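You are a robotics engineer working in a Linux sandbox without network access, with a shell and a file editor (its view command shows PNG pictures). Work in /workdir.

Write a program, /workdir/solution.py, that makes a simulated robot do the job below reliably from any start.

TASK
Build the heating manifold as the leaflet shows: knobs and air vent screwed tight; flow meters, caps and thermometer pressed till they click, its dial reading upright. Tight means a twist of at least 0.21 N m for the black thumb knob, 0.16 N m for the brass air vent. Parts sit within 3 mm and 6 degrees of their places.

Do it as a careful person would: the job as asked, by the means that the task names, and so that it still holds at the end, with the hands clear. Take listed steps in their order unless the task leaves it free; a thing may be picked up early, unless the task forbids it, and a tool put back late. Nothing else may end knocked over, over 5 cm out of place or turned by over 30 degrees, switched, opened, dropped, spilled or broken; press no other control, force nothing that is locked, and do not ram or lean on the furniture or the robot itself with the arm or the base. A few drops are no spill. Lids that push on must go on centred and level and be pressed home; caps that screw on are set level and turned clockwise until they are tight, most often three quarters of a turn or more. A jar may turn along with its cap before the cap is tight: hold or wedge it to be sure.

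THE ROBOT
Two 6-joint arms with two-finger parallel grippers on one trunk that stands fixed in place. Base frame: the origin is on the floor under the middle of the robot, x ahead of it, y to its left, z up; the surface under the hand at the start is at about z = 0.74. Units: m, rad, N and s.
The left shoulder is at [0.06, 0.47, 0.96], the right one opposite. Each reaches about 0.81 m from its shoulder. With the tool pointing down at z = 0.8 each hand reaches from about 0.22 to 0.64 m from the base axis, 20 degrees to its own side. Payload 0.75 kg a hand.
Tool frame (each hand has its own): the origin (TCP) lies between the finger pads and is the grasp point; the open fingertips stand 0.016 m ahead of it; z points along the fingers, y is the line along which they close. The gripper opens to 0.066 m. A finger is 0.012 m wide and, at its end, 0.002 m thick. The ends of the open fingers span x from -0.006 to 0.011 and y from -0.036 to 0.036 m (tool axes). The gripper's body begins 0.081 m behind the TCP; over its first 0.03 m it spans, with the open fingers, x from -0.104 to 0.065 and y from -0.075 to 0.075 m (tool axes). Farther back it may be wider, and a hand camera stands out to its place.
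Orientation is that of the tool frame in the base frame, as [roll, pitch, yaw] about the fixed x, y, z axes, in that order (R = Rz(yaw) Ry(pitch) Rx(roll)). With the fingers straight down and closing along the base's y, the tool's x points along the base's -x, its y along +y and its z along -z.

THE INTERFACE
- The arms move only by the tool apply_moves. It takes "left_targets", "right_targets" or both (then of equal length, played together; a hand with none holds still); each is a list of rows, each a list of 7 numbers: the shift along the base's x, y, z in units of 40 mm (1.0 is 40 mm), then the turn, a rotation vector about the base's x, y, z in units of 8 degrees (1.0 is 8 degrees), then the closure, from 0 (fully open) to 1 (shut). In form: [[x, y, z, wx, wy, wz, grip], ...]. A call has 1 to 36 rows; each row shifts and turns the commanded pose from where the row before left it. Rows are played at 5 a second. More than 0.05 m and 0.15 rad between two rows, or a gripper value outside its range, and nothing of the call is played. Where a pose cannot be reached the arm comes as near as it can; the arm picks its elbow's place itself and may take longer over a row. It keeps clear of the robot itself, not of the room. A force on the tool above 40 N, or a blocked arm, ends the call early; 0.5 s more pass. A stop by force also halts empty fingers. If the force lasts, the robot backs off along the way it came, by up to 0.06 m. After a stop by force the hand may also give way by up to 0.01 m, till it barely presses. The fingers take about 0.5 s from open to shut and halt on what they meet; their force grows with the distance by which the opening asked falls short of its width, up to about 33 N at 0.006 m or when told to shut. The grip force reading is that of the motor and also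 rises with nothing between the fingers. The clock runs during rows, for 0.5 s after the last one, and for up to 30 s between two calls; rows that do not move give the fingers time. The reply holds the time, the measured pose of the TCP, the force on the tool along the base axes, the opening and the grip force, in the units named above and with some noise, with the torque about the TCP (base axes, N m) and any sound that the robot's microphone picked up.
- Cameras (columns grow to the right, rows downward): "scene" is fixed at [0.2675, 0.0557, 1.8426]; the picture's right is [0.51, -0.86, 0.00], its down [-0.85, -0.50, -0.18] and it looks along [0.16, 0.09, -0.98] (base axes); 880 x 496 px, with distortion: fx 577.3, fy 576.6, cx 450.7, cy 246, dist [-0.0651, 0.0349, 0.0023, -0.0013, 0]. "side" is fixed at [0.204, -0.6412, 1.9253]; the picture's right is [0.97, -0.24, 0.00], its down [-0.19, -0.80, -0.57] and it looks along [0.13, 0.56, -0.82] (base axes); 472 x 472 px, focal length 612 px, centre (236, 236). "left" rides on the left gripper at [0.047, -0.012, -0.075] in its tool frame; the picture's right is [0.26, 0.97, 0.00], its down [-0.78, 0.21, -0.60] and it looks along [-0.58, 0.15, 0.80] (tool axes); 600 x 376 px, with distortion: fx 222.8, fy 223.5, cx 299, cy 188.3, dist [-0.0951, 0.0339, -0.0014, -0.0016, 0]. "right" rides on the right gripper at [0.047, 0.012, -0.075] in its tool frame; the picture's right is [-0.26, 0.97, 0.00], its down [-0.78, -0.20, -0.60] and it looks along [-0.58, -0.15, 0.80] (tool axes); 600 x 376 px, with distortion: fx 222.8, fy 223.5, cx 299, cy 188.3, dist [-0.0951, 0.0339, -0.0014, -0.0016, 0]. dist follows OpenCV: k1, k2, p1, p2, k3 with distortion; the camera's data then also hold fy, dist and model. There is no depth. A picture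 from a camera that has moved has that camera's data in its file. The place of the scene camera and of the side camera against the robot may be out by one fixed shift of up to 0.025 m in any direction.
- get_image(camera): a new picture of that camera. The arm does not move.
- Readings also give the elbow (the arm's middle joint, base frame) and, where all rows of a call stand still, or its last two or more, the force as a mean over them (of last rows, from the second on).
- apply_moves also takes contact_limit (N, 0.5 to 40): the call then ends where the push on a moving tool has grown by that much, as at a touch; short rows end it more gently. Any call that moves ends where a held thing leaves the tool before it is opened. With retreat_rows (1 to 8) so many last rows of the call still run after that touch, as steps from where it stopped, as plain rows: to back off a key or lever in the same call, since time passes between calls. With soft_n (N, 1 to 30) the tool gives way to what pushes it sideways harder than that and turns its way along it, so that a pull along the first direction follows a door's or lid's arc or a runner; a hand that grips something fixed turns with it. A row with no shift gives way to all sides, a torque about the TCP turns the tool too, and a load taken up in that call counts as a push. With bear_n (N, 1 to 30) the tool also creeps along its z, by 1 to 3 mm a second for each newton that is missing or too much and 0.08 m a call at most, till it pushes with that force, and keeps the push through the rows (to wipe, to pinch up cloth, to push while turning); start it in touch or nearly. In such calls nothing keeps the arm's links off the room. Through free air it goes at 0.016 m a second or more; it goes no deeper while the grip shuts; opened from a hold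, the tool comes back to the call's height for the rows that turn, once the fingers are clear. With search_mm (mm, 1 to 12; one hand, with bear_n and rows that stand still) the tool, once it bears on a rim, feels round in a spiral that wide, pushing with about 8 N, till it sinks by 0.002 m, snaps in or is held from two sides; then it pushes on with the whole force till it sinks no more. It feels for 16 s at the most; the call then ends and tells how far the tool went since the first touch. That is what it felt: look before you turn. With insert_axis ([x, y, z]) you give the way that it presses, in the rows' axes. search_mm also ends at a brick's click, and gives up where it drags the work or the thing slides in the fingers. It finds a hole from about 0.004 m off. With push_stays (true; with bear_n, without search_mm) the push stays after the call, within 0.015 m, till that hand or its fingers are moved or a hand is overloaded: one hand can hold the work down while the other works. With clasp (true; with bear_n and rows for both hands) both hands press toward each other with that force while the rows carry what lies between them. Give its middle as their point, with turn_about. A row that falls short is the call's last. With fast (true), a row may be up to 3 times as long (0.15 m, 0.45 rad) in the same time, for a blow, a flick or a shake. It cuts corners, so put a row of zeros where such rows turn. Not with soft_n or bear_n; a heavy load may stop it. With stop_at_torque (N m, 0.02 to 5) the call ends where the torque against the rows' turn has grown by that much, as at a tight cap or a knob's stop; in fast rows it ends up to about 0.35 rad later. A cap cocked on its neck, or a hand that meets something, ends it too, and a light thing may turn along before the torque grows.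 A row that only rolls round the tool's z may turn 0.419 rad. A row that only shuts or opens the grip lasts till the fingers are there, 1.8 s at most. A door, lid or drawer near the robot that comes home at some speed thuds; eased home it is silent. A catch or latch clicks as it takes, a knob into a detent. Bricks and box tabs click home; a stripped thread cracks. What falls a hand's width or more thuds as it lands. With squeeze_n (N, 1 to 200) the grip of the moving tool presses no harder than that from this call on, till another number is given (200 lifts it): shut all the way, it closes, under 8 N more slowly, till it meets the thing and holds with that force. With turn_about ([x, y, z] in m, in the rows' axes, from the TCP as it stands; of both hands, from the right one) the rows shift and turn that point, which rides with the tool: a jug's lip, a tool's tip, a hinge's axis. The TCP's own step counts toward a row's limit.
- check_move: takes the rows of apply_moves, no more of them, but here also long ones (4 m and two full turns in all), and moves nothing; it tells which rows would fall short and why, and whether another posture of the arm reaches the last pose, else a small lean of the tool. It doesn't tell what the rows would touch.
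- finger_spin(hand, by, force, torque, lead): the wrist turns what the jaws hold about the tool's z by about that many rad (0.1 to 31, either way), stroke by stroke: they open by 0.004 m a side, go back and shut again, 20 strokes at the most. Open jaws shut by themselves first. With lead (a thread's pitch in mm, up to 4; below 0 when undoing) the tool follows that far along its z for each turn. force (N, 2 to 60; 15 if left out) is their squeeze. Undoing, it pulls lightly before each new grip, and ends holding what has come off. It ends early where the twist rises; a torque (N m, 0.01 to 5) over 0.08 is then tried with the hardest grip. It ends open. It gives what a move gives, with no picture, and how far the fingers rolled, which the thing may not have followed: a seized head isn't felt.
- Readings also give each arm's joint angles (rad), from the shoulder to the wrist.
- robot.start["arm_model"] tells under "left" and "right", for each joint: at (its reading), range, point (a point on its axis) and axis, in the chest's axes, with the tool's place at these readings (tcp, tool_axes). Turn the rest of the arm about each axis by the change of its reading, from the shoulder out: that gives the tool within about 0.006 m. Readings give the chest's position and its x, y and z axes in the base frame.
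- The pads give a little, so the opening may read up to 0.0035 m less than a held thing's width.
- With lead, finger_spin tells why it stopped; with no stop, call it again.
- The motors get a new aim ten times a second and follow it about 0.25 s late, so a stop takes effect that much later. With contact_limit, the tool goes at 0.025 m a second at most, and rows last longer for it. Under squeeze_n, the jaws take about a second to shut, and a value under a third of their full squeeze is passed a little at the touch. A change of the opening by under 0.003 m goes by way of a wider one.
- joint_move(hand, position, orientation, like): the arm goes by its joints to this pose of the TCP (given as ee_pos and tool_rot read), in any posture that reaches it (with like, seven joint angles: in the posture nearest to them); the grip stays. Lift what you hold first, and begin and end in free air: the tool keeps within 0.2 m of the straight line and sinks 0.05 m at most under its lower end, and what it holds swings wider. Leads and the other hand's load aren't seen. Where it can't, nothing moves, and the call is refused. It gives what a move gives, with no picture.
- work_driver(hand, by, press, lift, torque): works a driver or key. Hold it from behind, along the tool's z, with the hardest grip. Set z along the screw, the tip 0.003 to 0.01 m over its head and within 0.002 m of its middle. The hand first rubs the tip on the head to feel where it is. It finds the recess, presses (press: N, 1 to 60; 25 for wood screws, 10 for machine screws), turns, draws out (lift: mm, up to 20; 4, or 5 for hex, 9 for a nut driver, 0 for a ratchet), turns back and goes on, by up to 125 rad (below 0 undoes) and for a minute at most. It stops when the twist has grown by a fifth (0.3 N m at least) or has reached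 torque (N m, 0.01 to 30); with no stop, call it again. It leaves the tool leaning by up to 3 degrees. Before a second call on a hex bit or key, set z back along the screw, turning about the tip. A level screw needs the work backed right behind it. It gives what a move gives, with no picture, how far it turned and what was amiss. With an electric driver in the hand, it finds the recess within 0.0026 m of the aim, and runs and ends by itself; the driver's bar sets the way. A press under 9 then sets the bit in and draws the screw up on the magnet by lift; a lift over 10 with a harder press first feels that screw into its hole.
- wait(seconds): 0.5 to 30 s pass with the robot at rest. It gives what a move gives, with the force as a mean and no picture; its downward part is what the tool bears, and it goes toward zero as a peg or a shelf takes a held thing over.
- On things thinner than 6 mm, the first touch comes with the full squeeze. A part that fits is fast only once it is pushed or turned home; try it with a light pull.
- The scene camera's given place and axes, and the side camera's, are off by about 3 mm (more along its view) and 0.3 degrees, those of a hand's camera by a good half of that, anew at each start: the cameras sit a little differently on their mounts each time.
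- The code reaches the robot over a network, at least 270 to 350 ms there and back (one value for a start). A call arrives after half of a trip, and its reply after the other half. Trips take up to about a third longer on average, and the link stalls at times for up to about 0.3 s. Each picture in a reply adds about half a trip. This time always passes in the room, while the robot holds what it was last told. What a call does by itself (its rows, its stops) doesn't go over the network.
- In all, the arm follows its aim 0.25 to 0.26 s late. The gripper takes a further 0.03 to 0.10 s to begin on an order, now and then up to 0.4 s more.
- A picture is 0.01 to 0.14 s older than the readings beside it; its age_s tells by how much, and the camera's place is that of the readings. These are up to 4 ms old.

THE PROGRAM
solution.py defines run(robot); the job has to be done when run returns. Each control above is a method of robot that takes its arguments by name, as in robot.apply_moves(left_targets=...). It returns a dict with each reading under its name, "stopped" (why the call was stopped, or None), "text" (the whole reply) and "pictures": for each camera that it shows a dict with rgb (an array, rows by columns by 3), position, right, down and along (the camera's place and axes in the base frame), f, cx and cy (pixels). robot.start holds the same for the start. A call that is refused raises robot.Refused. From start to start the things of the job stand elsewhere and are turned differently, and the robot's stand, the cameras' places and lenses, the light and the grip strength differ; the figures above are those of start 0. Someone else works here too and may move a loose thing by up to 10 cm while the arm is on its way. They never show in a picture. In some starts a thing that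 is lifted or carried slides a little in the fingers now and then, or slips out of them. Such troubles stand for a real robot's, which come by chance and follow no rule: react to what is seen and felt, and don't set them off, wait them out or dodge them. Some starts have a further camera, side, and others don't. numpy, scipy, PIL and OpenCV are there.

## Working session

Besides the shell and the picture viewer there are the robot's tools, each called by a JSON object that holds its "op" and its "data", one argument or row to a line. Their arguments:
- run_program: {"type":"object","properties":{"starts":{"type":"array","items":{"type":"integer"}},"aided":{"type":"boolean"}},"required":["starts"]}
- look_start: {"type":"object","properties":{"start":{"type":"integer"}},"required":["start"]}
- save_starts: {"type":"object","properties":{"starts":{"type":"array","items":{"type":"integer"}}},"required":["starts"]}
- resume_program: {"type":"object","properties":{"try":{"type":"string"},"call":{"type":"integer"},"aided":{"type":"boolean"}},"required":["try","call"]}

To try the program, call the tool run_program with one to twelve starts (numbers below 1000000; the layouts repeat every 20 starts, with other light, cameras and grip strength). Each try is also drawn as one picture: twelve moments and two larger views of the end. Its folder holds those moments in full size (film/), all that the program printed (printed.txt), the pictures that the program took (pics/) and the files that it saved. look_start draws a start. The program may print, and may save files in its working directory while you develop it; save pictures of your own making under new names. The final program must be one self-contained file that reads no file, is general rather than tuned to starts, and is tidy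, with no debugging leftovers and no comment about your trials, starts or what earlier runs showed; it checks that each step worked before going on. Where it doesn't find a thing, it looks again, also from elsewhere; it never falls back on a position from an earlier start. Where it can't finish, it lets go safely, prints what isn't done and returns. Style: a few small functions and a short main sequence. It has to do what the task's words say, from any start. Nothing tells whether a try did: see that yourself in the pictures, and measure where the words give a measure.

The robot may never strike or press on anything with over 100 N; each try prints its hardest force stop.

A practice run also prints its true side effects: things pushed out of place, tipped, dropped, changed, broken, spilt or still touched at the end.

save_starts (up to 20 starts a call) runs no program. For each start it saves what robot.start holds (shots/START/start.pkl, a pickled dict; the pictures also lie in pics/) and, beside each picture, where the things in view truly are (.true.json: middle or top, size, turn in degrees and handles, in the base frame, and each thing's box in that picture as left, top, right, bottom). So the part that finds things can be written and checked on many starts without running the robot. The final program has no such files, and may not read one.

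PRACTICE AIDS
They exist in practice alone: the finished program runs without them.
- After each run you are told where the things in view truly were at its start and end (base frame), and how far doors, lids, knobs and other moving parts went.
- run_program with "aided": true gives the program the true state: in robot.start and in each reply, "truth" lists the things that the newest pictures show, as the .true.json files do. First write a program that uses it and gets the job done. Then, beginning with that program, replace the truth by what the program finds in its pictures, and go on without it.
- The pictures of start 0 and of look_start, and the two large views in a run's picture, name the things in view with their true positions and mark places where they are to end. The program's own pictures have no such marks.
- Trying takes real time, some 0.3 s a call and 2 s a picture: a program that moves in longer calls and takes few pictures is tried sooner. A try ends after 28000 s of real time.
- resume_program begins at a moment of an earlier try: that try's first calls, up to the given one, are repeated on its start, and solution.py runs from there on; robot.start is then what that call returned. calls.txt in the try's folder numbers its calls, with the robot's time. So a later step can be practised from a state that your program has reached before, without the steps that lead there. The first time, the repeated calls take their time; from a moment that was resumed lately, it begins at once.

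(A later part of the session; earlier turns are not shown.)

```bash
cd /workdir && ls && wc -l src/*.py && ls runs | tail -12
```

```text
ba.py
core.py
dev.py
dev2.py
devwrap.py
exp.py
exp_011.py
exp_012.py
exp_016.py
exp_018.py
exp_019.py
exp_020.py
explib.py
explib2.py
fiterr.py
fr.py
gauge.py
he.py
holds.pkl
holds.py
jl.py
jq.py
kin.py
lg.py
ll
lz.py
mk.sh
mont.py
pics
plot.py
pm.py
replay.py
rs.py
runs
sfit.py
shots
sides.pkl
sides.py
solution.py
spy.py
src
start0
sub.py
sv.py
t_dbg.py
t_fall.py
t_feet.py
t_find.py
t_flip.py
t_hold.py
t_plain.py
t_plan.py
t_port.py
t_re.py
t_riv.py
t_show.py
t_slide.py
tp.sh
tr.py
tt.py
v
zst.py
  195 src/a_geometry.py
   81 src/b_models.py
  201 src/c_vision.py
  270 src/d_arm.py
  229 src/e_world.py
  319 src/f_plan.py
  373 src/g_skills.py
   89 src/h_main.py
 1757 total
029_start215
029_start216
030_start1042
030_start1049
030_start217
030_start219
030_start220
030_start221
030_start225
030_start227
030_start228
030_start233
```

```bash
cd /workdir && cat src/e_world.py
```

```text
# ---------------------------------------------------------------- finding things

# For each kind: the ways it may rest, each with its lean and roll in degrees and the height at which it shows best.
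Rest = collections.namedtuple("Rest", "lean height roll", defaults=(0,))
RESTS = {kind: [Rest(*rest) for rest in rests] for kind, rests in {
    "plate": [(0, 14)], "rack": [(0, 18.5)], "supply bar": [(0, 31)], "return bar": [(0, 31)],
    "bridge": [(0, 15.5), (180, 9), (0, 18, 90)], "knob": [(0, 15), (39, 15), (90, 20), (180, 12)],
    "vent": [(0, 42), (90, 15), (180, 36)], "flow meter": [(0, 48), (0, 24), (95, 12), (55, 25)],
    "insert": [(0, 18), (74, 12), (90, 12), (180, 13)], "cap": [(0, 25), (90, 15), (180, 25)],
    "thermometer": [(0, DIAL), (61, 18), (90, 20), (180, 14)],
}.items()}
BASES, BARS = ("plate", "rack"), ("supply bar", "return bar")
SLENDER = ("vent", "flow meter", "insert", "cap")
ROUND = (*SLENDER, "knob", "thermometer")

# Parts whose outline is much the same upside down. Some patches of the top face are plain, those of the underside
# are not: the patches' points, the heights of both faces (mm), and the unevenness that tells them apart.
SQUARE = np.mgrid[-12:13, -12:13].reshape(2, -1).T
RADII = np.linalg.norm(SQUARE, axis=1)
FACES = {"bridge": ([SQUARE / 2.2 + (end, 0) for end in (-50.5, 50.5)], (15, 7), 0.04),
         "knob": ([SQUARE[(RADII > 5) & (RADII < 12)]], (18.1, 5.3), 0.08),
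         "cap": ([SQUARE[RADII < 10.5]], (35.2, 0), 0.08)}


def stencils(canvas, reach):
    """For each colour of a painted model, weights that count it inside the model and against it around."""
    inside = (canvas != NOTHING).astype(np.uint8)
    ring = cv2.dilate(inside, None, iterations=reach) - cv2.dilate(inside, None)
    areas = np.bincount(canvas.ravel(), minlength=NOTHING)[:NOTHING]
    for colour in np.flatnonzero(areas):
        share = np.sqrt(areas[colour]) / np.sqrt(areas).sum()
        yield colour, np.float32(share * ((canvas == colour) / areas[colour] - 0.7 * ring / max(ring.sum(), 1)))


def on_grid(points):
    return (points[..., 1::-1] - GRID[0, 0, ::-1]) / CELL


def wrong_face(view, kind, place):
    """How surely, from 0 to 1, the face that shows is not the one that this pose turns upwards."""
    (patches, heights, limit), flipped, unevenness = FACES[kind], int(place[2, 2] < 0), []
    for patch in patches:
        points = apply(place, np.insert(patch * MM, 2, heights[flipped] * MM, axis=1))
        if view.sees(points).all():
            logs, slope = view.sample(points[None])[0], np.insert(patch, 2, 1, axis=1)
            unevenness.append(np.sqrt(np.square(logs - slope @ np.linalg.pinv(slope) @ logs).mean(1)).mean())
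    return abs(ramp(np.mean(unevenness) / limit, 0.7, 1.3) - flipped) if unevenness else 0


def dial_turn(view, place):
    """The turn of a thermometer's frame that lays its x axis through the top of the dial.

    Six figures stand round the dial, 60 degrees apart; the needle, at room temperature, tells them apart.
    """
    angles, radii = np.meshgrid(np.arange(360) * DEG, np.arange(4, 12.5, 0.5))
    points = np.dstack([radii * np.cos(angles), radii * np.sin(angles), np.full(radii.shape, DIAL)]) * MM
    logs = view.sample(apply(place, points))
    ink, redness = -logs[4:, :, 0].mean(0), (logs[..., 0] - logs[..., 1]).mean(0)
    tops = np.angle(ink @ np.exp(6j * angles[0])) / 6 + np.arange(6) * 60 * DEG
    needle = np.exp(25 * (np.cos(angles[0] - tops[:, None] - 81 * DEG) - 1))
    return pose(turn=(0, 0, tops[(needle @ redness).argmax()]))


class Thing:
    """Something on the bench: its pose, how surely it was seen there, and what it is mounted on, if it is."""

    def __init__(self, kind, place):
        self.kind, self.place, self.model = kind, place, MODELS[kind]
        self.score, self.base = 0.0, None

    @property
    def middle(self):
        return apply(self.place, self.model.middle)

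    @property
    def upright(self):
        return self.place[2, 2] > np.cos(12 * DEG)

    @property
    def heights(self):
        """How high it reaches over each cell of the grid."""
        canvas = np.zeros(GRID.shape[:2], np.float32)
        for _, corners in self.model.posed(self.place):
            fill(canvas, on_grid(corners), corners[:, 2].max() - BENCH)
        return canvas

    def doubt(self, across):
        """Covariance of its pose: small in height and lean if it stands on the bench."""
        stands, lifted = abs(self.place[2, 2]) > np.cos(12 * DEG), apply(self.place, self.model.feet)[:, 2].min() > BENCH + 3 * MM
        height, lean = (across / 1.5, 2.3 * across) if not stands else (6, 2) if lifted else (0.3, 0.3)
        return wobble(self.place, self.model.middle, across, height, lean, 0 if self.kind in ROUND else 0.7 * across)

    def clashes(self, other):
        def inside(a, b):
            return (b.model.depths(apply(inverse(b.place) @ a.place, a.model.core)) < 0).any()
        return np.linalg.norm(self.middle - other.middle) < 0.3 and (inside(self, other) or inside(other, self))

    def colours_in(self, view, place):
        """How well the picture's colours agree with the model's."""
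        pixels = view.project(apply(place, self.model.corners))
        low, high = np.clip([pixels.min(0) - 7, pixels.max(0) + 8], [(0, 0), (1, 1)], [view.size - 1, view.size]).astype(int)
        canvas = self.model.paint((high - low)[::-1], lambda points: view.project(points) - low, place)
        materials = view.materials[:, low[1]:high[1], low[0]:high[0]]
        agreement = sum((stencil * materials[colour]).sum() for colour, stencil in stencils(canvas, 5)) / 255
        if self.kind in BARS:
            spots = np.array([[(x, end * y, BAR_HEIGHT) for x in range(-10, 11, 2) for end in (1, -1)] for y in (104, 111)])
            logs = view.sample(apply(place, spots * MM))
            redness = np.mean((logs[0] - logs[1]) @ (1, 0, -1))
            agreement += 0.3 * np.tanh(5 * redness) * (1 if self.kind == "supply bar" else -1)
        if self.kind in FACES and abs(place[2, 2]) > 0.9:
            agreement -= 0.45 * wrong_face(view, self.kind, place)
        return agreement

    def examine(self, views, doubt):
        """Fits the model in the views that show it best; each one narrows down the pose for the next."""
        core = apply(self.place, self.model.core[::7])
        worth = np.array([view.sharpness(core).mean() * view.sees(core).mean() ** 2 for view in views])
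        if self.kind in SLENDER:
            sights = unit(np.array([view.camera[:3, 3] for view in views]) - self.middle)
            worth *= 0.1 + ramp(np.linalg.norm(np.cross(sights, self.place[:3, 2]), axis=1), 0.2, 0.55)
        noise, marks, self.score = spread(1.5, 1.5, 0.4, 0.3), [], 0.0
        for index in np.argsort(-worth)[:4]:
            if worth[index] < 0.12 * worth.max() + 1e-3 or marks and max(marks)[0] < 0.16 + 0.08 * len(marks):
                break
            fit = Fit(views[index], self.model, self.place, doubt + noise)
            marks.append((fit.score, self.colours_in(views[index], fit.place), np.sqrt(worth[index])))
            if fit.score > 0.35:
                self.place = nudged(self.place, doubt @ np.linalg.solve(doubt + noise, difference(fit.place, self.place)))
                weight = fit.information @ np.linalg.inv(np.eye(6) + noise @ fit.information)
                doubt = doubt @ np.linalg.inv(np.eye(6) + weight @ doubt)
        if marks:
            marks = np.array(marks)
            edges, colours = np.average(marks[:, :2], 0, marks[:, 2])
            self.score = edges * (0.5 + 0.7 * colours)
        if self.kind == "thermometer" and self.score > 0.3 and self.place[2, 2] > 0.3:
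            view = views[worth.argmax()]
            self.place = self.place @ dial_turn(view, Fit(view, self.model, self.place, noise).place)
        return self


def resting(model, lean, yaw, roll=0):
    """The pose of a model that rests on the plane z = 0 with its middle over the origin."""
    place = pose(turn=(0, 0, yaw)) @ pose(turn=(roll * DEG, lean * DEG, 0))
    place[:3, 3] = -np.r_[apply(place, model.middle)[:2], apply(place, model.feet)[:, 2].min()]
    return place


def layer(views, height, colours):
    """How much each of these colours shows at this height over the bench, as a mean over the views."""
    points, size = level(height), GRID.shape[1::-1]
    totals, weights = {colour: 0 for colour in colours}, 1e-4
    for view in views:
        weight = np.float32(view.sharpness(points.reshape(-1, 3))).reshape(points.shape[:2])
        weight, pixels = cv2.resize(cv2.erode(weight, None), size), cv2.resize(np.float32(view.project(points)), size)
        weights += weight
        for colour in colours:
            totals[colour] += weight * cv2.remap(view.materials[colour], pixels, None, cv2.INTER_LINEAR)
    return {colour: total / weights / 255 for colour, total in totals.items()}


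def surroundings(view, plate):
    """The cells of large pale things that are not of the job, and how high the leaflets and the wall stand."""
    grey = layer([view], 0, [GREY])[GREY]
    pale = cv2.morphologyEx(np.uint8((grey > 0.62) & (plate.heights == 0)), cv2.MORPH_CLOSE, None, iterations=4)
    foreign = cv2.dilate(cv2.erode(pale, None, iterations=20), None, iterations=22) > 0
    leaflets = np.logical_and.accumulate(foreign[::-1])[::-1]
    wall = np.logical_or.accumulate((np.median(grey, axis=0) > 0.2) & (GRID[0, :, 1] > 0.55))
    return foreign | wall, np.float32(2 * CELL * np.cumsum(leaflets, axis=0) + wall)


def proposals(views, kind, rest, unlikely):
    """Things of this kind that may rest on the bench, the likeliest first."""
    model, size = MODELS[kind], np.ptp(MODELS[kind].corners, axis=0).max()
    stride = 2 if size > 0.2 else 1
    colours = {colour: cv2.resize(shown, None, fx=1 / stride, fy=1 / stride, interpolation=cv2.INTER_AREA)
               for colour, shown in layer(views, rest.height, set(model.colour)).items()}
    cells = cv2.resize(GRID, None, fx=1 / stride, fy=1 / stride, interpolation=cv2.INTER_AREA)
    count, half = 1 if kind in ROUND and rest.lean in (0, 180) else int(12 + 240 * size), int(0.6 * size / CELL / stride) + 6
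    places = [resting(model, rest.lean, yaw, rest.roll) for yaw in np.arange(count) * 2 * np.pi / count]
    best, which = np.zeros(cells.shape[:2], np.float32), np.zeros(cells.shape[:2], int)
    for index, place in enumerate(places):
        canvas = model.paint((2 * half + 1,) * 2, lambda points: points[:, 1::-1] / CELL / stride + half, place,
                             rest.height * MM if count == 1 else np.inf)
        score = sum(cv2.filter2D(colours[colour], -1, stencil) for colour, stencil in stencils(canvas, 4 // stride))
        which[score > best], best = index, np.maximum(best, score)
    peaks = np.argwhere((best > 0.12) & (best == cv2.dilate(best, None, iterations=4 // stride)))
    best[np.broadcast_to(unlikely, GRID.shape[:2])[::stride, ::stride]] *= 0.4
    for i, j in peaks[np.argsort(-best[tuple(peaks.T)])]:
        yield Thing(kind, pose((*cells[i, j], BENCH)) @ places[which[i, j]])


def candidates(views, kind, count, known, foreign, spare, propped):
    """The likeliest things of this kind beside the known ones, each examined as resting flat or as propped on something."""
    floor = np.max([thing.heights for thing in known if thing.kind in BASES] + [0 * GRID[..., 0]], axis=0)
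    unlikely = np.any([thing.heights > 0 for thing in known if thing.kind != "rack"] + [foreign], axis=0)
    for rest in RESTS[kind]:
        free = (thing for thing in proposals(views, kind, rest, unlikely)
                if propped or not any(thing.clashes(other) for other in known if other.kind not in BASES))
        for thing in itertools.islice(free, count + spare * (1 if rest.lean or rest.roll or propped else 3)):
            cells, up = thing.heights > 0, thing.place[2, :3]
            thing.place = raised(thing.place, 0.6 * np.percentile(floor[cells], 50 if kind in ROUND else 90) + 8 * MM * propped)
            thing.examine(views, wobble(thing.place, thing.model.middle, 4, 8, 11, 3 * (kind not in ROUND)) if propped else thing.doubt(3.5))
            precarious = max(propped, ramp(np.linalg.norm(thing.place[2, :3] - up), 15 * DEG, 40 * DEG))
            thing.score *= (1 - 0.3 * foreign[cells].mean()) * (1 if thing.upright else 0.93) * (1 - 0.2 * precarious)
            yield thing


def find(views, wanted, known, foreign, hints=()):
    """As many of the wanted kinds as the views show, beside the known things; hints tell where to look first."""
    hints, found = [thing.examine(views, thing.doubt(2.5)) for thing in hints], []

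    def missing(kind):
        return wanted.count(kind) - sum(thing.kind == kind for thing in found)

    def admit(things, least):
        for thing in sorted(things, key=lambda thing: -thing.score):
            if thing.score > least and missing(thing.kind) and not any(thing.clashes(other) for other in found if other.kind not in BASES):
                found.append(thing)

    admit(hints, 0.55)
    for stage in (BASES, BARS, ("bridge",), ROUND):
        seen = [hint for hint in hints if hint.kind in stage]
        for spare, propped, least in ((3, False, 0.42), (25, False, 0.42), (3, True, 0.3)):
            seen += [thing for kind in filter(missing, stage)
                     for thing in candidates(views, kind, missing(kind), known + found, foreign, spare, propped)]
            admit(seen, least)
    return found
```

```bash
cd /workdir && cat src/f_plan.py
```

```text
# ---------------------------------------------------------------- planning

# The leaflet's steps: the part, what it goes on and where (mm), and three heights above that place: where the
# part first meets its mate, where it has surely entered, and where it rests before it is pressed or screwed home.
Step = collections.namedtuple("Step", "kind base seat mouth within rest")
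STEPS = [*(Step(kind, "plate", (x, 0, SADDLE_TOP), 12, 3.5, -2) for kind, x in zip(BARS, (SLOT, -SLOT))),
         *(Step("bridge", "plate", (0, y, 47), 22, 12.5, -1) for y in (SADDLE, -SADDLE)),
         *(Step("knob", "plate", (0, y, 62), 14, 10, 4) for y in (SADDLE, -SADDLE)),
         Step("vent", "supply bar", (0, PORTS[4], 32), 12, 8.5, 3),
         *(Step("flow meter", "supply bar", (0, y, 31), 13, 8, 1) for y in PORTS[3::-1]),
         *(Step("insert", "return bar", (0, y, 31), 13, 7.5, 2) for y in PORTS[3::-1]),
         *(Step("cap", "return bar", (0, y, 30.5), 30, 18, 1) for y in PORTS[3::-1]),
         Step("thermometer", "return bar", (0, PORTS[4], 31), 13, 8, 1)]
TORQUES = {"knob": 0.28, "vent": 0.22}
CLICKING = ("flow meter", "cap", "thermometer")

# The ways to hold each part: where the pads go (mm), the opening there, the fingers' tilts, how far they
# stay back, their headings and their sideways leans. A makeshift hold only serves to shift or turn a part.
Hold = collections.namedtuple("Hold", "point width tilts back headings leans makeshift", defaults=(0, (0,), (0,), False))
ANY, UPRIGHT = range(0, 360, 10), (-10, 0, 10, 18, 25, 31, 36, 41, 45, 49)
STEEP, ACROSS = (-56, -50, -44, 44, 50, 56, 62), (-115, -90, -65, 65, 90, 115)
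FROM_BELOW = (-143, -137, -131, -125, 137, 143, 149, 165, 180)


def makeshift(tilts, *stations):
    """Holds on a part that has fallen over, each at a height along its axis and with an opening."""
    return [Hold((0, 0, height), width, tilts, back, makeshift=True) for height, width, back in stations]


def endwise(length):
    """The hold from end to end, for a part that has rolled against something."""
    return Hold((0, 0, length / 2), length, (0,), 4, leans=(-90, 90), makeshift=True)


HOLDS = {
    **dict.fromkeys(BARS, [Hold((0, 0, 42), 21, UPRIGHT[:9], headings=range(0, 360, 30))]),
    "bridge": [Hold((0, 0, 13.5), 20, UPRIGHT), Hold((0, 0, 19.5), 20, UPRIGHT[:8:2], makeshift=True),
               *(Hold((x, 0, 13.5), 20, UPRIGHT[1:8:2], makeshift=True) for x in (-38, -22, 22, 38)),
               Hold((0, 0, 15), 20, (0, 18), leans=(-20, -10, 10, 20), makeshift=True), *makeshift(FROM_BELOW, (7.5, 20, 4)),
               Hold((0, 0, 11), 8, (-41, -36, -31, 0, 36, 41, 45, 49), 4, leans=(90,), makeshift=True)],
    "knob": [Hold((0, 0, 16), 29, UPRIGHT), Hold((0, 0, 12), 29, STEEP, 4.5), Hold((0, 0, 20), 29, UPRIGHT, makeshift=True),
             *makeshift(ACROSS, (12, 29, 3)), *makeshift(FROM_BELOW, (9, 29, 4)), endwise(18)],
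    "vent": [Hold((0, 0, 48), 29, UPRIGHT), Hold((0, 0, 44), 29, STEEP, 4.5), *makeshift(FROM_BELOW, (32, 29, 4.5)),
             *makeshift(ACROSS, (33, 29, 3), (33, 28, 11), (14, 18, 3), (6, 10, 4))],
    "flow meter": [Hold((0, 0, 29), 19, UPRIGHT), Hold((0, 0, 46), 15, UPRIGHT), Hold((0, 0, 46), 15, STEEP, 4.5),
                   *makeshift(ACROSS, (22, 19, 4), (42, 15, 5)), endwise(58)],
    "insert": [Hold((0, 0, 25), 18, UPRIGHT), Hold((0, 0, 18), 18, STEEP, 4.5), *makeshift(ACROSS, (17, 18, 4.5)),
               *makeshift(FROM_BELOW, (14, 18, 4)), endwise(27)],
    "cap": [Hold((0, 0, 28), 28, UPRIGHT), Hold((0, 0, 33), 28, UPRIGHT[7:]), Hold((0, 0, 25), 28, STEEP, 4.5),
            *makeshift(ACROSS, (18, 28, 3)), *makeshift(FROM_BELOW, (16, 28, 4.5), (7, 28, 2)), endwise(35)],
    "thermometer": [Hold((0, 0, 29), 35, UPRIGHT, headings=range(0, 360, 15))],
    "fallen thermometer": [*makeshift(UPRIGHT + STEEP + ACROSS, (27, 35, 4)), *makeshift(FROM_BELOW, (24.5, 35, 4), (12, 13, 3))],
}
PAD, GAP = np.array([3.5, 0, 8]) * MM, 10
JOINT_LIMITS = np.array([(-1.5, -1.6, 0.42, -2.4, 0.18, -2.98), (1.7, 1.2, 2.9, 2.4, 2.12, 2.98)])
MARGINS, CROWDING = (0, 1, 2, 5), np.array([np.inf, 4, 1.2, 0.3, 0])

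Move = collections.namedtuple("Move", "cost thing router arm grip width direct")


def grasp(point, heading, tilt, back=0, lean=0):
    """The tool's pose with the pads at a point (mm), or so far back from it, tilted towards the heading."""
    tool = np.eye(4)
    tool[:3, :3] = about(2, heading * DEG) @ about(0, lean * DEG) @ about(1, np.pi - tilt * DEG)
    tool[:3, 3] = np.array(point) * MM - tool[:3, :3] @ (PAD + (0, 0, back * MM))
    return tool


def turns(angles):
    return np.array([pose(turn=(0, 0, angle * DEG)) for angle in angles])


def symmetries(kind):
    return turns((0, 180) if kind == "bridge" else (0,) if kind in (*BARS, "thermometer") else ANY)


@functools.lru_cache(None)
def grips(kind):
    """Tool poses in the part's frame, a row for each way and a column for each symmetry; each row's opening and makeshift."""
    rows = [(symmetries(kind) @ grasp(hold.point, heading, tilt, hold.back, lean), hold.width, hold.makeshift)
            for hold in HOLDS[kind] for heading, tilt, lean in itertools.product(hold.headings, hold.tilts, hold.leans)]
    return tuple(np.array(column) for column in zip(*rows))


@functools.lru_cache(None)
def hand_points(width, opening):
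    """Points on the hand as it shuts from the opening to the width; its body is taken a little large."""
    def sheet(half_width, *profile):
        line = np.vstack([np.linspace(a, b, int(np.hypot(*np.subtract(a, b)) / 12) + 2) for a, b in zip(profile, profile[1:])])
        return [(x, y, z) for x, z in line for y in np.linspace(-half_width, half_width, half_width // 7 + 2)]

    body = (sheet(31, (69, -113), (69, -64), (30, -64)) + sheet(79, (36, -125), (36, -77), (-36, -77), (-36, -125))
            + sheet(36, (-36, -77), (-110, -77), (-110, -164)) + sheet(40, (44, -125), (44, -235)))
    fingers = Model(finger_model(opening, True).solids, 9)
    tips = finger_model(width).corners
    return np.float32(np.vstack([np.array(body) * MM, fingers.points, np.unique(fingers.corners, axis=0), tips[tips[:, 2] > -5 * MM]]))


class Ground:
    """How high things stand over each cell, widened by each of the margins."""

    def __init__(self, heights):
        self.heights = heights
        discs = [cv2.getStructuringElement(cv2.MORPH_ELLIPSE, (2 * cells + 1,) * 2) for cells in MARGINS]
        self.widened = np.dstack([cv2.dilate(heights, disc) for disc in discs]) + np.float32(BENCH)

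    def crowding(self, poses, points):
        """For each pose, the cost of how near the points that ride with it come to things; a light touch costs more."""
        points = apply_each(np.float32(poses), np.float32(points))
        column, row = np.moveaxis(np.clip(on_grid(points) + 0.5, 0, np.array(GRID.shape[1::-1]) - 1).astype(int), -1, 0)
        clearance = (points[..., 2:] - self.widened[row, column]).min(1)
        return np.minimum(CROWDING[(clearance > 2 * MM).sum(1)], 3 + CROWDING[(clearance > -1.5 * MM).sum(1)])


def strain(arm, tools):
    """How awkward each pose is for the arm: infinite where it cannot take it."""
    joints = arm.joints_for(tools)
    _, _, elbow, twist, pitch, roll = np.moveaxis(joints, -1, 0)
    room = np.minimum(joints - JOINT_LIMITS[0], JOINT_LIMITS[1] - joints).min(-1)
    cost = np.interp(elbow, (0.42, 0.6, 0.8, 1.1), (3, 2.5, 1.3, 0)) + np.interp(pitch, (0.2, 0.45), (1.2, 0)) + 0.5 * twist ** 2
    cost += np.interp(room, (0, 0.12), (2.5, 0)) + 0.06 * roll ** 2 + 3 * (1 + tools[..., 2, 2]) + 20 * tools[..., 2, 1] ** 2
    return np.where((room > 0) & (tools[..., 2, 2] < -0.42) & (np.abs(tools[..., 2, 1]) < 0.37), cost, np.inf)


def burden(arm, tools):
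    """How hard it is to carry a bar over each pose: that takes a bent elbow and all the shoulder has."""
    joints = arm.joints_for(pose((0, 0, 0.1)) @ tools)
    load = np.abs(arm.loads(joints, BAR_WEIGHT)[..., 1]) - SHOULDER_STRENGTH
    return np.interp(joints[..., 2], (0.55, 0.75, 0.95), (20, 4, 0)) + np.interp(load, (1, 2, 3.3), (0, 2, 15))


def effort(arm, tools, width, ground, gap=GAP):
    """The cost of bringing the hand straight down to each pose and shutting it there; more where that went wrong before."""
    above = tools.copy()
    above[:, 2, 3] += 0.05
    cost = (strain(arm, tools) + strain(arm, above)) / 2
    for mishap in arm.mishaps:
        alike = (tools[:, :3, :3] * mishap[:3, :3]).sum((1, 2)) - 3
        cost += 2.5 * np.exp(3 * alike - np.sum(np.square((tools[:, :2, 3] - mishap[:2, 3]) / 0.025), axis=1))
    possible = np.isfinite(cost)
    cost[possible] += ground.crowding(tools[possible], hand_points(width, width + gap))
    return cost


class Router:
    """Finds how to move a part to its goal: at once, or by way of a free spot on the bench."""

    def __init__(self, bench, thing, goal, ignoring=()):
        self.bench, self.thing, self.goal = bench, thing, goal
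        self.kind = "fallen thermometer" if thing.kind == "thermometer" and not thing.upright else thing.kind
        self.ground = bench.ground([thing, *ignoring], Thing(thing.kind, goal))

    def effort(self, arm, tools, width):
        return effort(arm, tools, width, self.ground) + (burden(arm, tools) if self.kind in BARS else 0)

    def efforts(self, place):
        """The cost of each grip at this place: by arm, way and symmetry."""
        tools, widths, makeshifts = grips(self.kind)
        costs = np.full((len(self.bench.arms),) + tools.shape[:2], np.inf)
        tools = place @ tools
        for (index, arm), width in itertools.product(enumerate(self.bench.arms), set(widths)):
            some = (widths == width)[:, None] & (tools[..., 2, 2] < -0.42) & (np.abs(tools[..., 2, 1]) < 0.37)
            costs[index, some] = self.effort(arm, tools[some], width)
        costs[:, makeshifts] += np.inf if place is self.goal else 1
        return costs

    def lifts(self, place):
        """Like efforts, but a bar also costs where it is too heavy for the shoulder, most of all if that would have to rise."""
        costs = self.efforts(place)
        for index, arm in enumerate(self.bench.arms if self.kind in BARS else ()):
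            here, there = (arm.joints_for(end @ grips(self.kind)[0]) for end in (place, self.goal))
            excess = np.abs(arm.loads(here, BAR_WEIGHT)[..., 1]) - SHOULDER_STRENGTH
            costs[index] += np.interp(excess, (-1.2, -0.2, 0.5, 2.2), (0, 1.5, 15, 30), right=np.inf) * np.where(there[..., 1] > here[..., 1], 0.3, 1)
        return costs

    def hindrance(self, direct):
        """The cost of the best grip where the part rests and, if it is to go there, of the best one at its goal."""
        return self.efforts(self.thing.place).min() + (self.efforts(self.goal).min() if direct and self.thing.upright else 0)

    def attitudes(self):
        """How the part may be put down, the best first: upright or, if it has fallen over, halfway there or still as it lies.

        Each is the lean at which it is let go, the lean at which it comes to rest, and its roll.
        """
        yield 0, 0, 0
        if not self.thing.upright and self.kind not in BARS:
            rise = self.thing.place[2, 2]
            lies = min(RESTS[self.thing.kind], key=lambda rest: abs(resting(self.thing.model, rest.lean, 0, rest.roll)[2, 2] - rise))
            if lies.lean == 180:
                yield (88, 0, 0) if self.kind == "bridge" else (100, 90, 0)
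            yield lies.lean, lies.lean, lies.roll

    def spots(self, attitude):
        """Roomy spots on the bench for the part in this attitude, each with its cost."""
        home = apply(self.bench.plate.place, (-0.16, 0, 0))
        room = cv2.distanceTransform(np.uint8((self.ground.heights == 0) & ~self.bench.foreign), cv2.DIST_L2, 5) * CELL
        centres = level(0)[::2, ::2].reshape(-1, 3)
        centres = centres[centres[:, 0] > home[0] - 0.06]
        feet = centres[:, None] + apply(attitude, self.thing.model.points[::5])
        column, row = np.moveaxis(np.clip(on_grid(feet), 0, np.array(room.shape[::-1]) - 1).astype(int), -1, 0)
        clearance = room[row, column].min(1)
        ample = 0.02 if self.kind in BARS else 0.085 if self.kind == "bridge" and abs(attitude[2, 2]) < 0.5 else 0.045
        costs = 60 * np.maximum(ample - clearance, 0) + np.where(clearance > 8 * MM, 3 * np.linalg.norm(centres - home, axis=1), np.inf)
        for visit in [self.thing.place, *self.bench.visits]:
            alike = np.trace(visit[:3, :3].T @ attitude[:3, :3]) > 2.8 or self.kind in ROUND and abs(visit[2, 2] * attitude[2, 2]) > 0.9
            costs += 3 * alike * (np.linalg.norm(centres - apply(visit, self.thing.model.middle), axis=1) < 0.05)
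        for _ in range(8):
            centre = centres[costs.argmin()]
            if np.isfinite(costs.min()):
                yield pose(centre), costs.min()
            costs[np.linalg.norm(centres - centre, axis=1) < 0.07] = np.inf

    def stops(self):
        """Poses in which the part may be put down, each with the cost of the rest of its way."""
        stops, exits = [], self.efforts(self.goal).min(2)
        for lean, final, roll in self.attitudes():
            exits = np.min([exits] + [self.efforts(place).min(2) + cost for place, cost in stops], axis=0)
            limit = 16 + min((cost for _, cost in stops), default=0)
            for yaw in range(0, 360, 30 if len(symmetries(self.kind)) < 3 or lean % 180 else 360):
                attitude, settled = (resting(self.thing.model, angle, yaw * DEG, roll) for angle in (lean, final))
                stops += [(spot @ attitude, cost + (4 if lean or roll else 2) + min((self.lifts(spot @ settled).min(2) + exits).min(), limit))
                          for spot, cost in self.spots(attitude)]
        return stops

    def best(self, arrival, direct, enough=6.5):
        """The cheapest destination, given a function that tells the costs of the ways to arrive at one."""
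        costs, place = arrival(self.goal) if direct else np.array([np.inf]), self.goal
        for stop, rest in sorted(self.stops, key=lambda stop: stop[1]) if costs.min() > enough else ():
            if rest < costs.min():
                costs, place = min((costs, place), (arrival(stop) + rest, stop), key=lambda route: route[0].min())
        return costs.min(), np.unravel_index(costs.argmin(), costs.shape), place

    def move(self, direct=True):
        """The next move of the part from where it rests."""
        first = self.lifts(self.thing.place)
        if np.isinf(first.min()):
            return Move(np.inf, self.thing, self, None, None, None, direct)
        cost, way, place = self.best(lambda place: first.min(2) + self.efforts(place).min(2), direct)
        tools, widths, _ = grips(self.kind)
        arm, row = way if np.isfinite(cost) else (0, 0)
        return Move(cost, self.thing, self, self.bench.arms[arm], tools[row, first[arm, row].argmin()], widths[row],
                    place is self.goal)

    def drop_off(self, arm, direct):
        """Where to take the part as it sits in the hand, and how turned."""
        choices, grip = symmetries(self.kind), inverse(arm.held)
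        cost, way, place = self.best(lambda place: self.effort(arm, place @ choices @ grip, arm.move.width), direct, 12)
        if np.isinf(cost):
            raise Trouble(f"nowhere to put the {self.thing.kind}")
        return place, choices[way]


def shut_in(bench, index):
    """The loose parts that no hand could take any more once this step is done."""
    step, later = STEPS[index], [step.kind for step in STEPS[index + 1:]]
    for thing in bench.loose:
        if thing.kind in later and np.linalg.norm(thing.middle - bench.goal(step)[:3, 3]) < 0.25:
            router = Router(bench, thing, bench.goal(step), bench.loose)
            now = router.efforts(thing.place).min()
            router.ground = Ground(np.maximum(router.ground.heights, Thing(step.kind, router.goal).heights))
            if router.efforts(thing.place).min() > max(now + 1, 4.5):
                yield thing


def next_move(bench, index):
    """What to move next for this step: its own part, or one that is in the way or would be shut in."""
    step = STEPS[index]
    goal = raised(bench.goal(step), max(step.rest, 0) * MM)

    def aside(thing):
        its_step = next(later for later in STEPS[index:] if later.kind == thing.kind)
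        return Router(bench, thing, bench.goal(its_step)).move(direct=False)

    def hindering(move):
        own = move is moves[0]
        hindrance, ends = move.router.hindrance(own), [move.thing.middle] + [goal[:3, 3]] * own
        near = sorted((thing for thing in bench.loose if thing is not move.thing and hindrance > 5),
                      key=lambda thing: np.linalg.norm(thing.middle - ends, axis=1).min())[:5]

        def helps(things):
            return Router(bench, move.thing, goal, things).hindrance(own) < hindrance - 2.5
        return [thing for thing in near if helps([thing])] or (near[:2] if np.isinf(hindrance) and helps(near) else [])

    endangered = list(shut_in(bench, index))
    own = [thing for thing in bench.loose if thing.kind == step.kind]
    if not own:
        raise Trouble(f"no {step.kind} in sight")
    moves = [min((Router(bench, thing, goal).move() for thing in [thing for thing in own if thing in endangered] or own),
                 key=lambda move: move.cost)]
    ways = [Thing(step.kind, raised(place, height * MM)) for place in (moves[0].thing.place, goal) for height in range(0, 60, 12)]
    obstacles = [thing for thing in bench.loose if thing in endangered or any(thing.clashes(way) for way in ways)]
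    for _ in range(3):
        obstacles = [thing for thing in obstacles + hindering(moves[-1]) if all(thing is not move.thing for move in moves)]
        if not obstacles:
            break
        moves, obstacles = moves + [min(map(aside, obstacles), key=lambda move: move.cost)], []
    moves = [move for move in moves if np.isfinite(move.cost)]
    if not moves:
        raise Trouble(f"no way to take the {step.kind}")
    return moves[-1]


def best_stroke(bench, thing):
    """The arm, the fingers' tilt and heading, and the angle that turn this screw the farthest at one stroke."""
    (point, width, tilts, *_), options = HOLDS[thing.kind][0], []
    ground, headings = bench.ground([thing]), np.arange(-200, 201, 10)
    for arm, tilt in itertools.product(bench.arms, tilts[1:]):
        tools = np.array([grasp(thing.place[:3, 3] / MM + point, heading, tilt) for heading in headings])
        costs = effort(arm, tools, width, ground, 14)
        for first, last in itertools.combinations(range(len(headings)), 2):
            if 3 <= last - first <= 18:
                options.append((costs[first:last + 1].max() + 30 / (last - first), arm, tilt, headings[last], 10 * (last - first)))
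    cost, *stroke = min(options, key=lambda option: option[0])
    if np.isinf(cost):
        raise Trouble(f"no room to turn the {thing.kind}")
    return stroke
```

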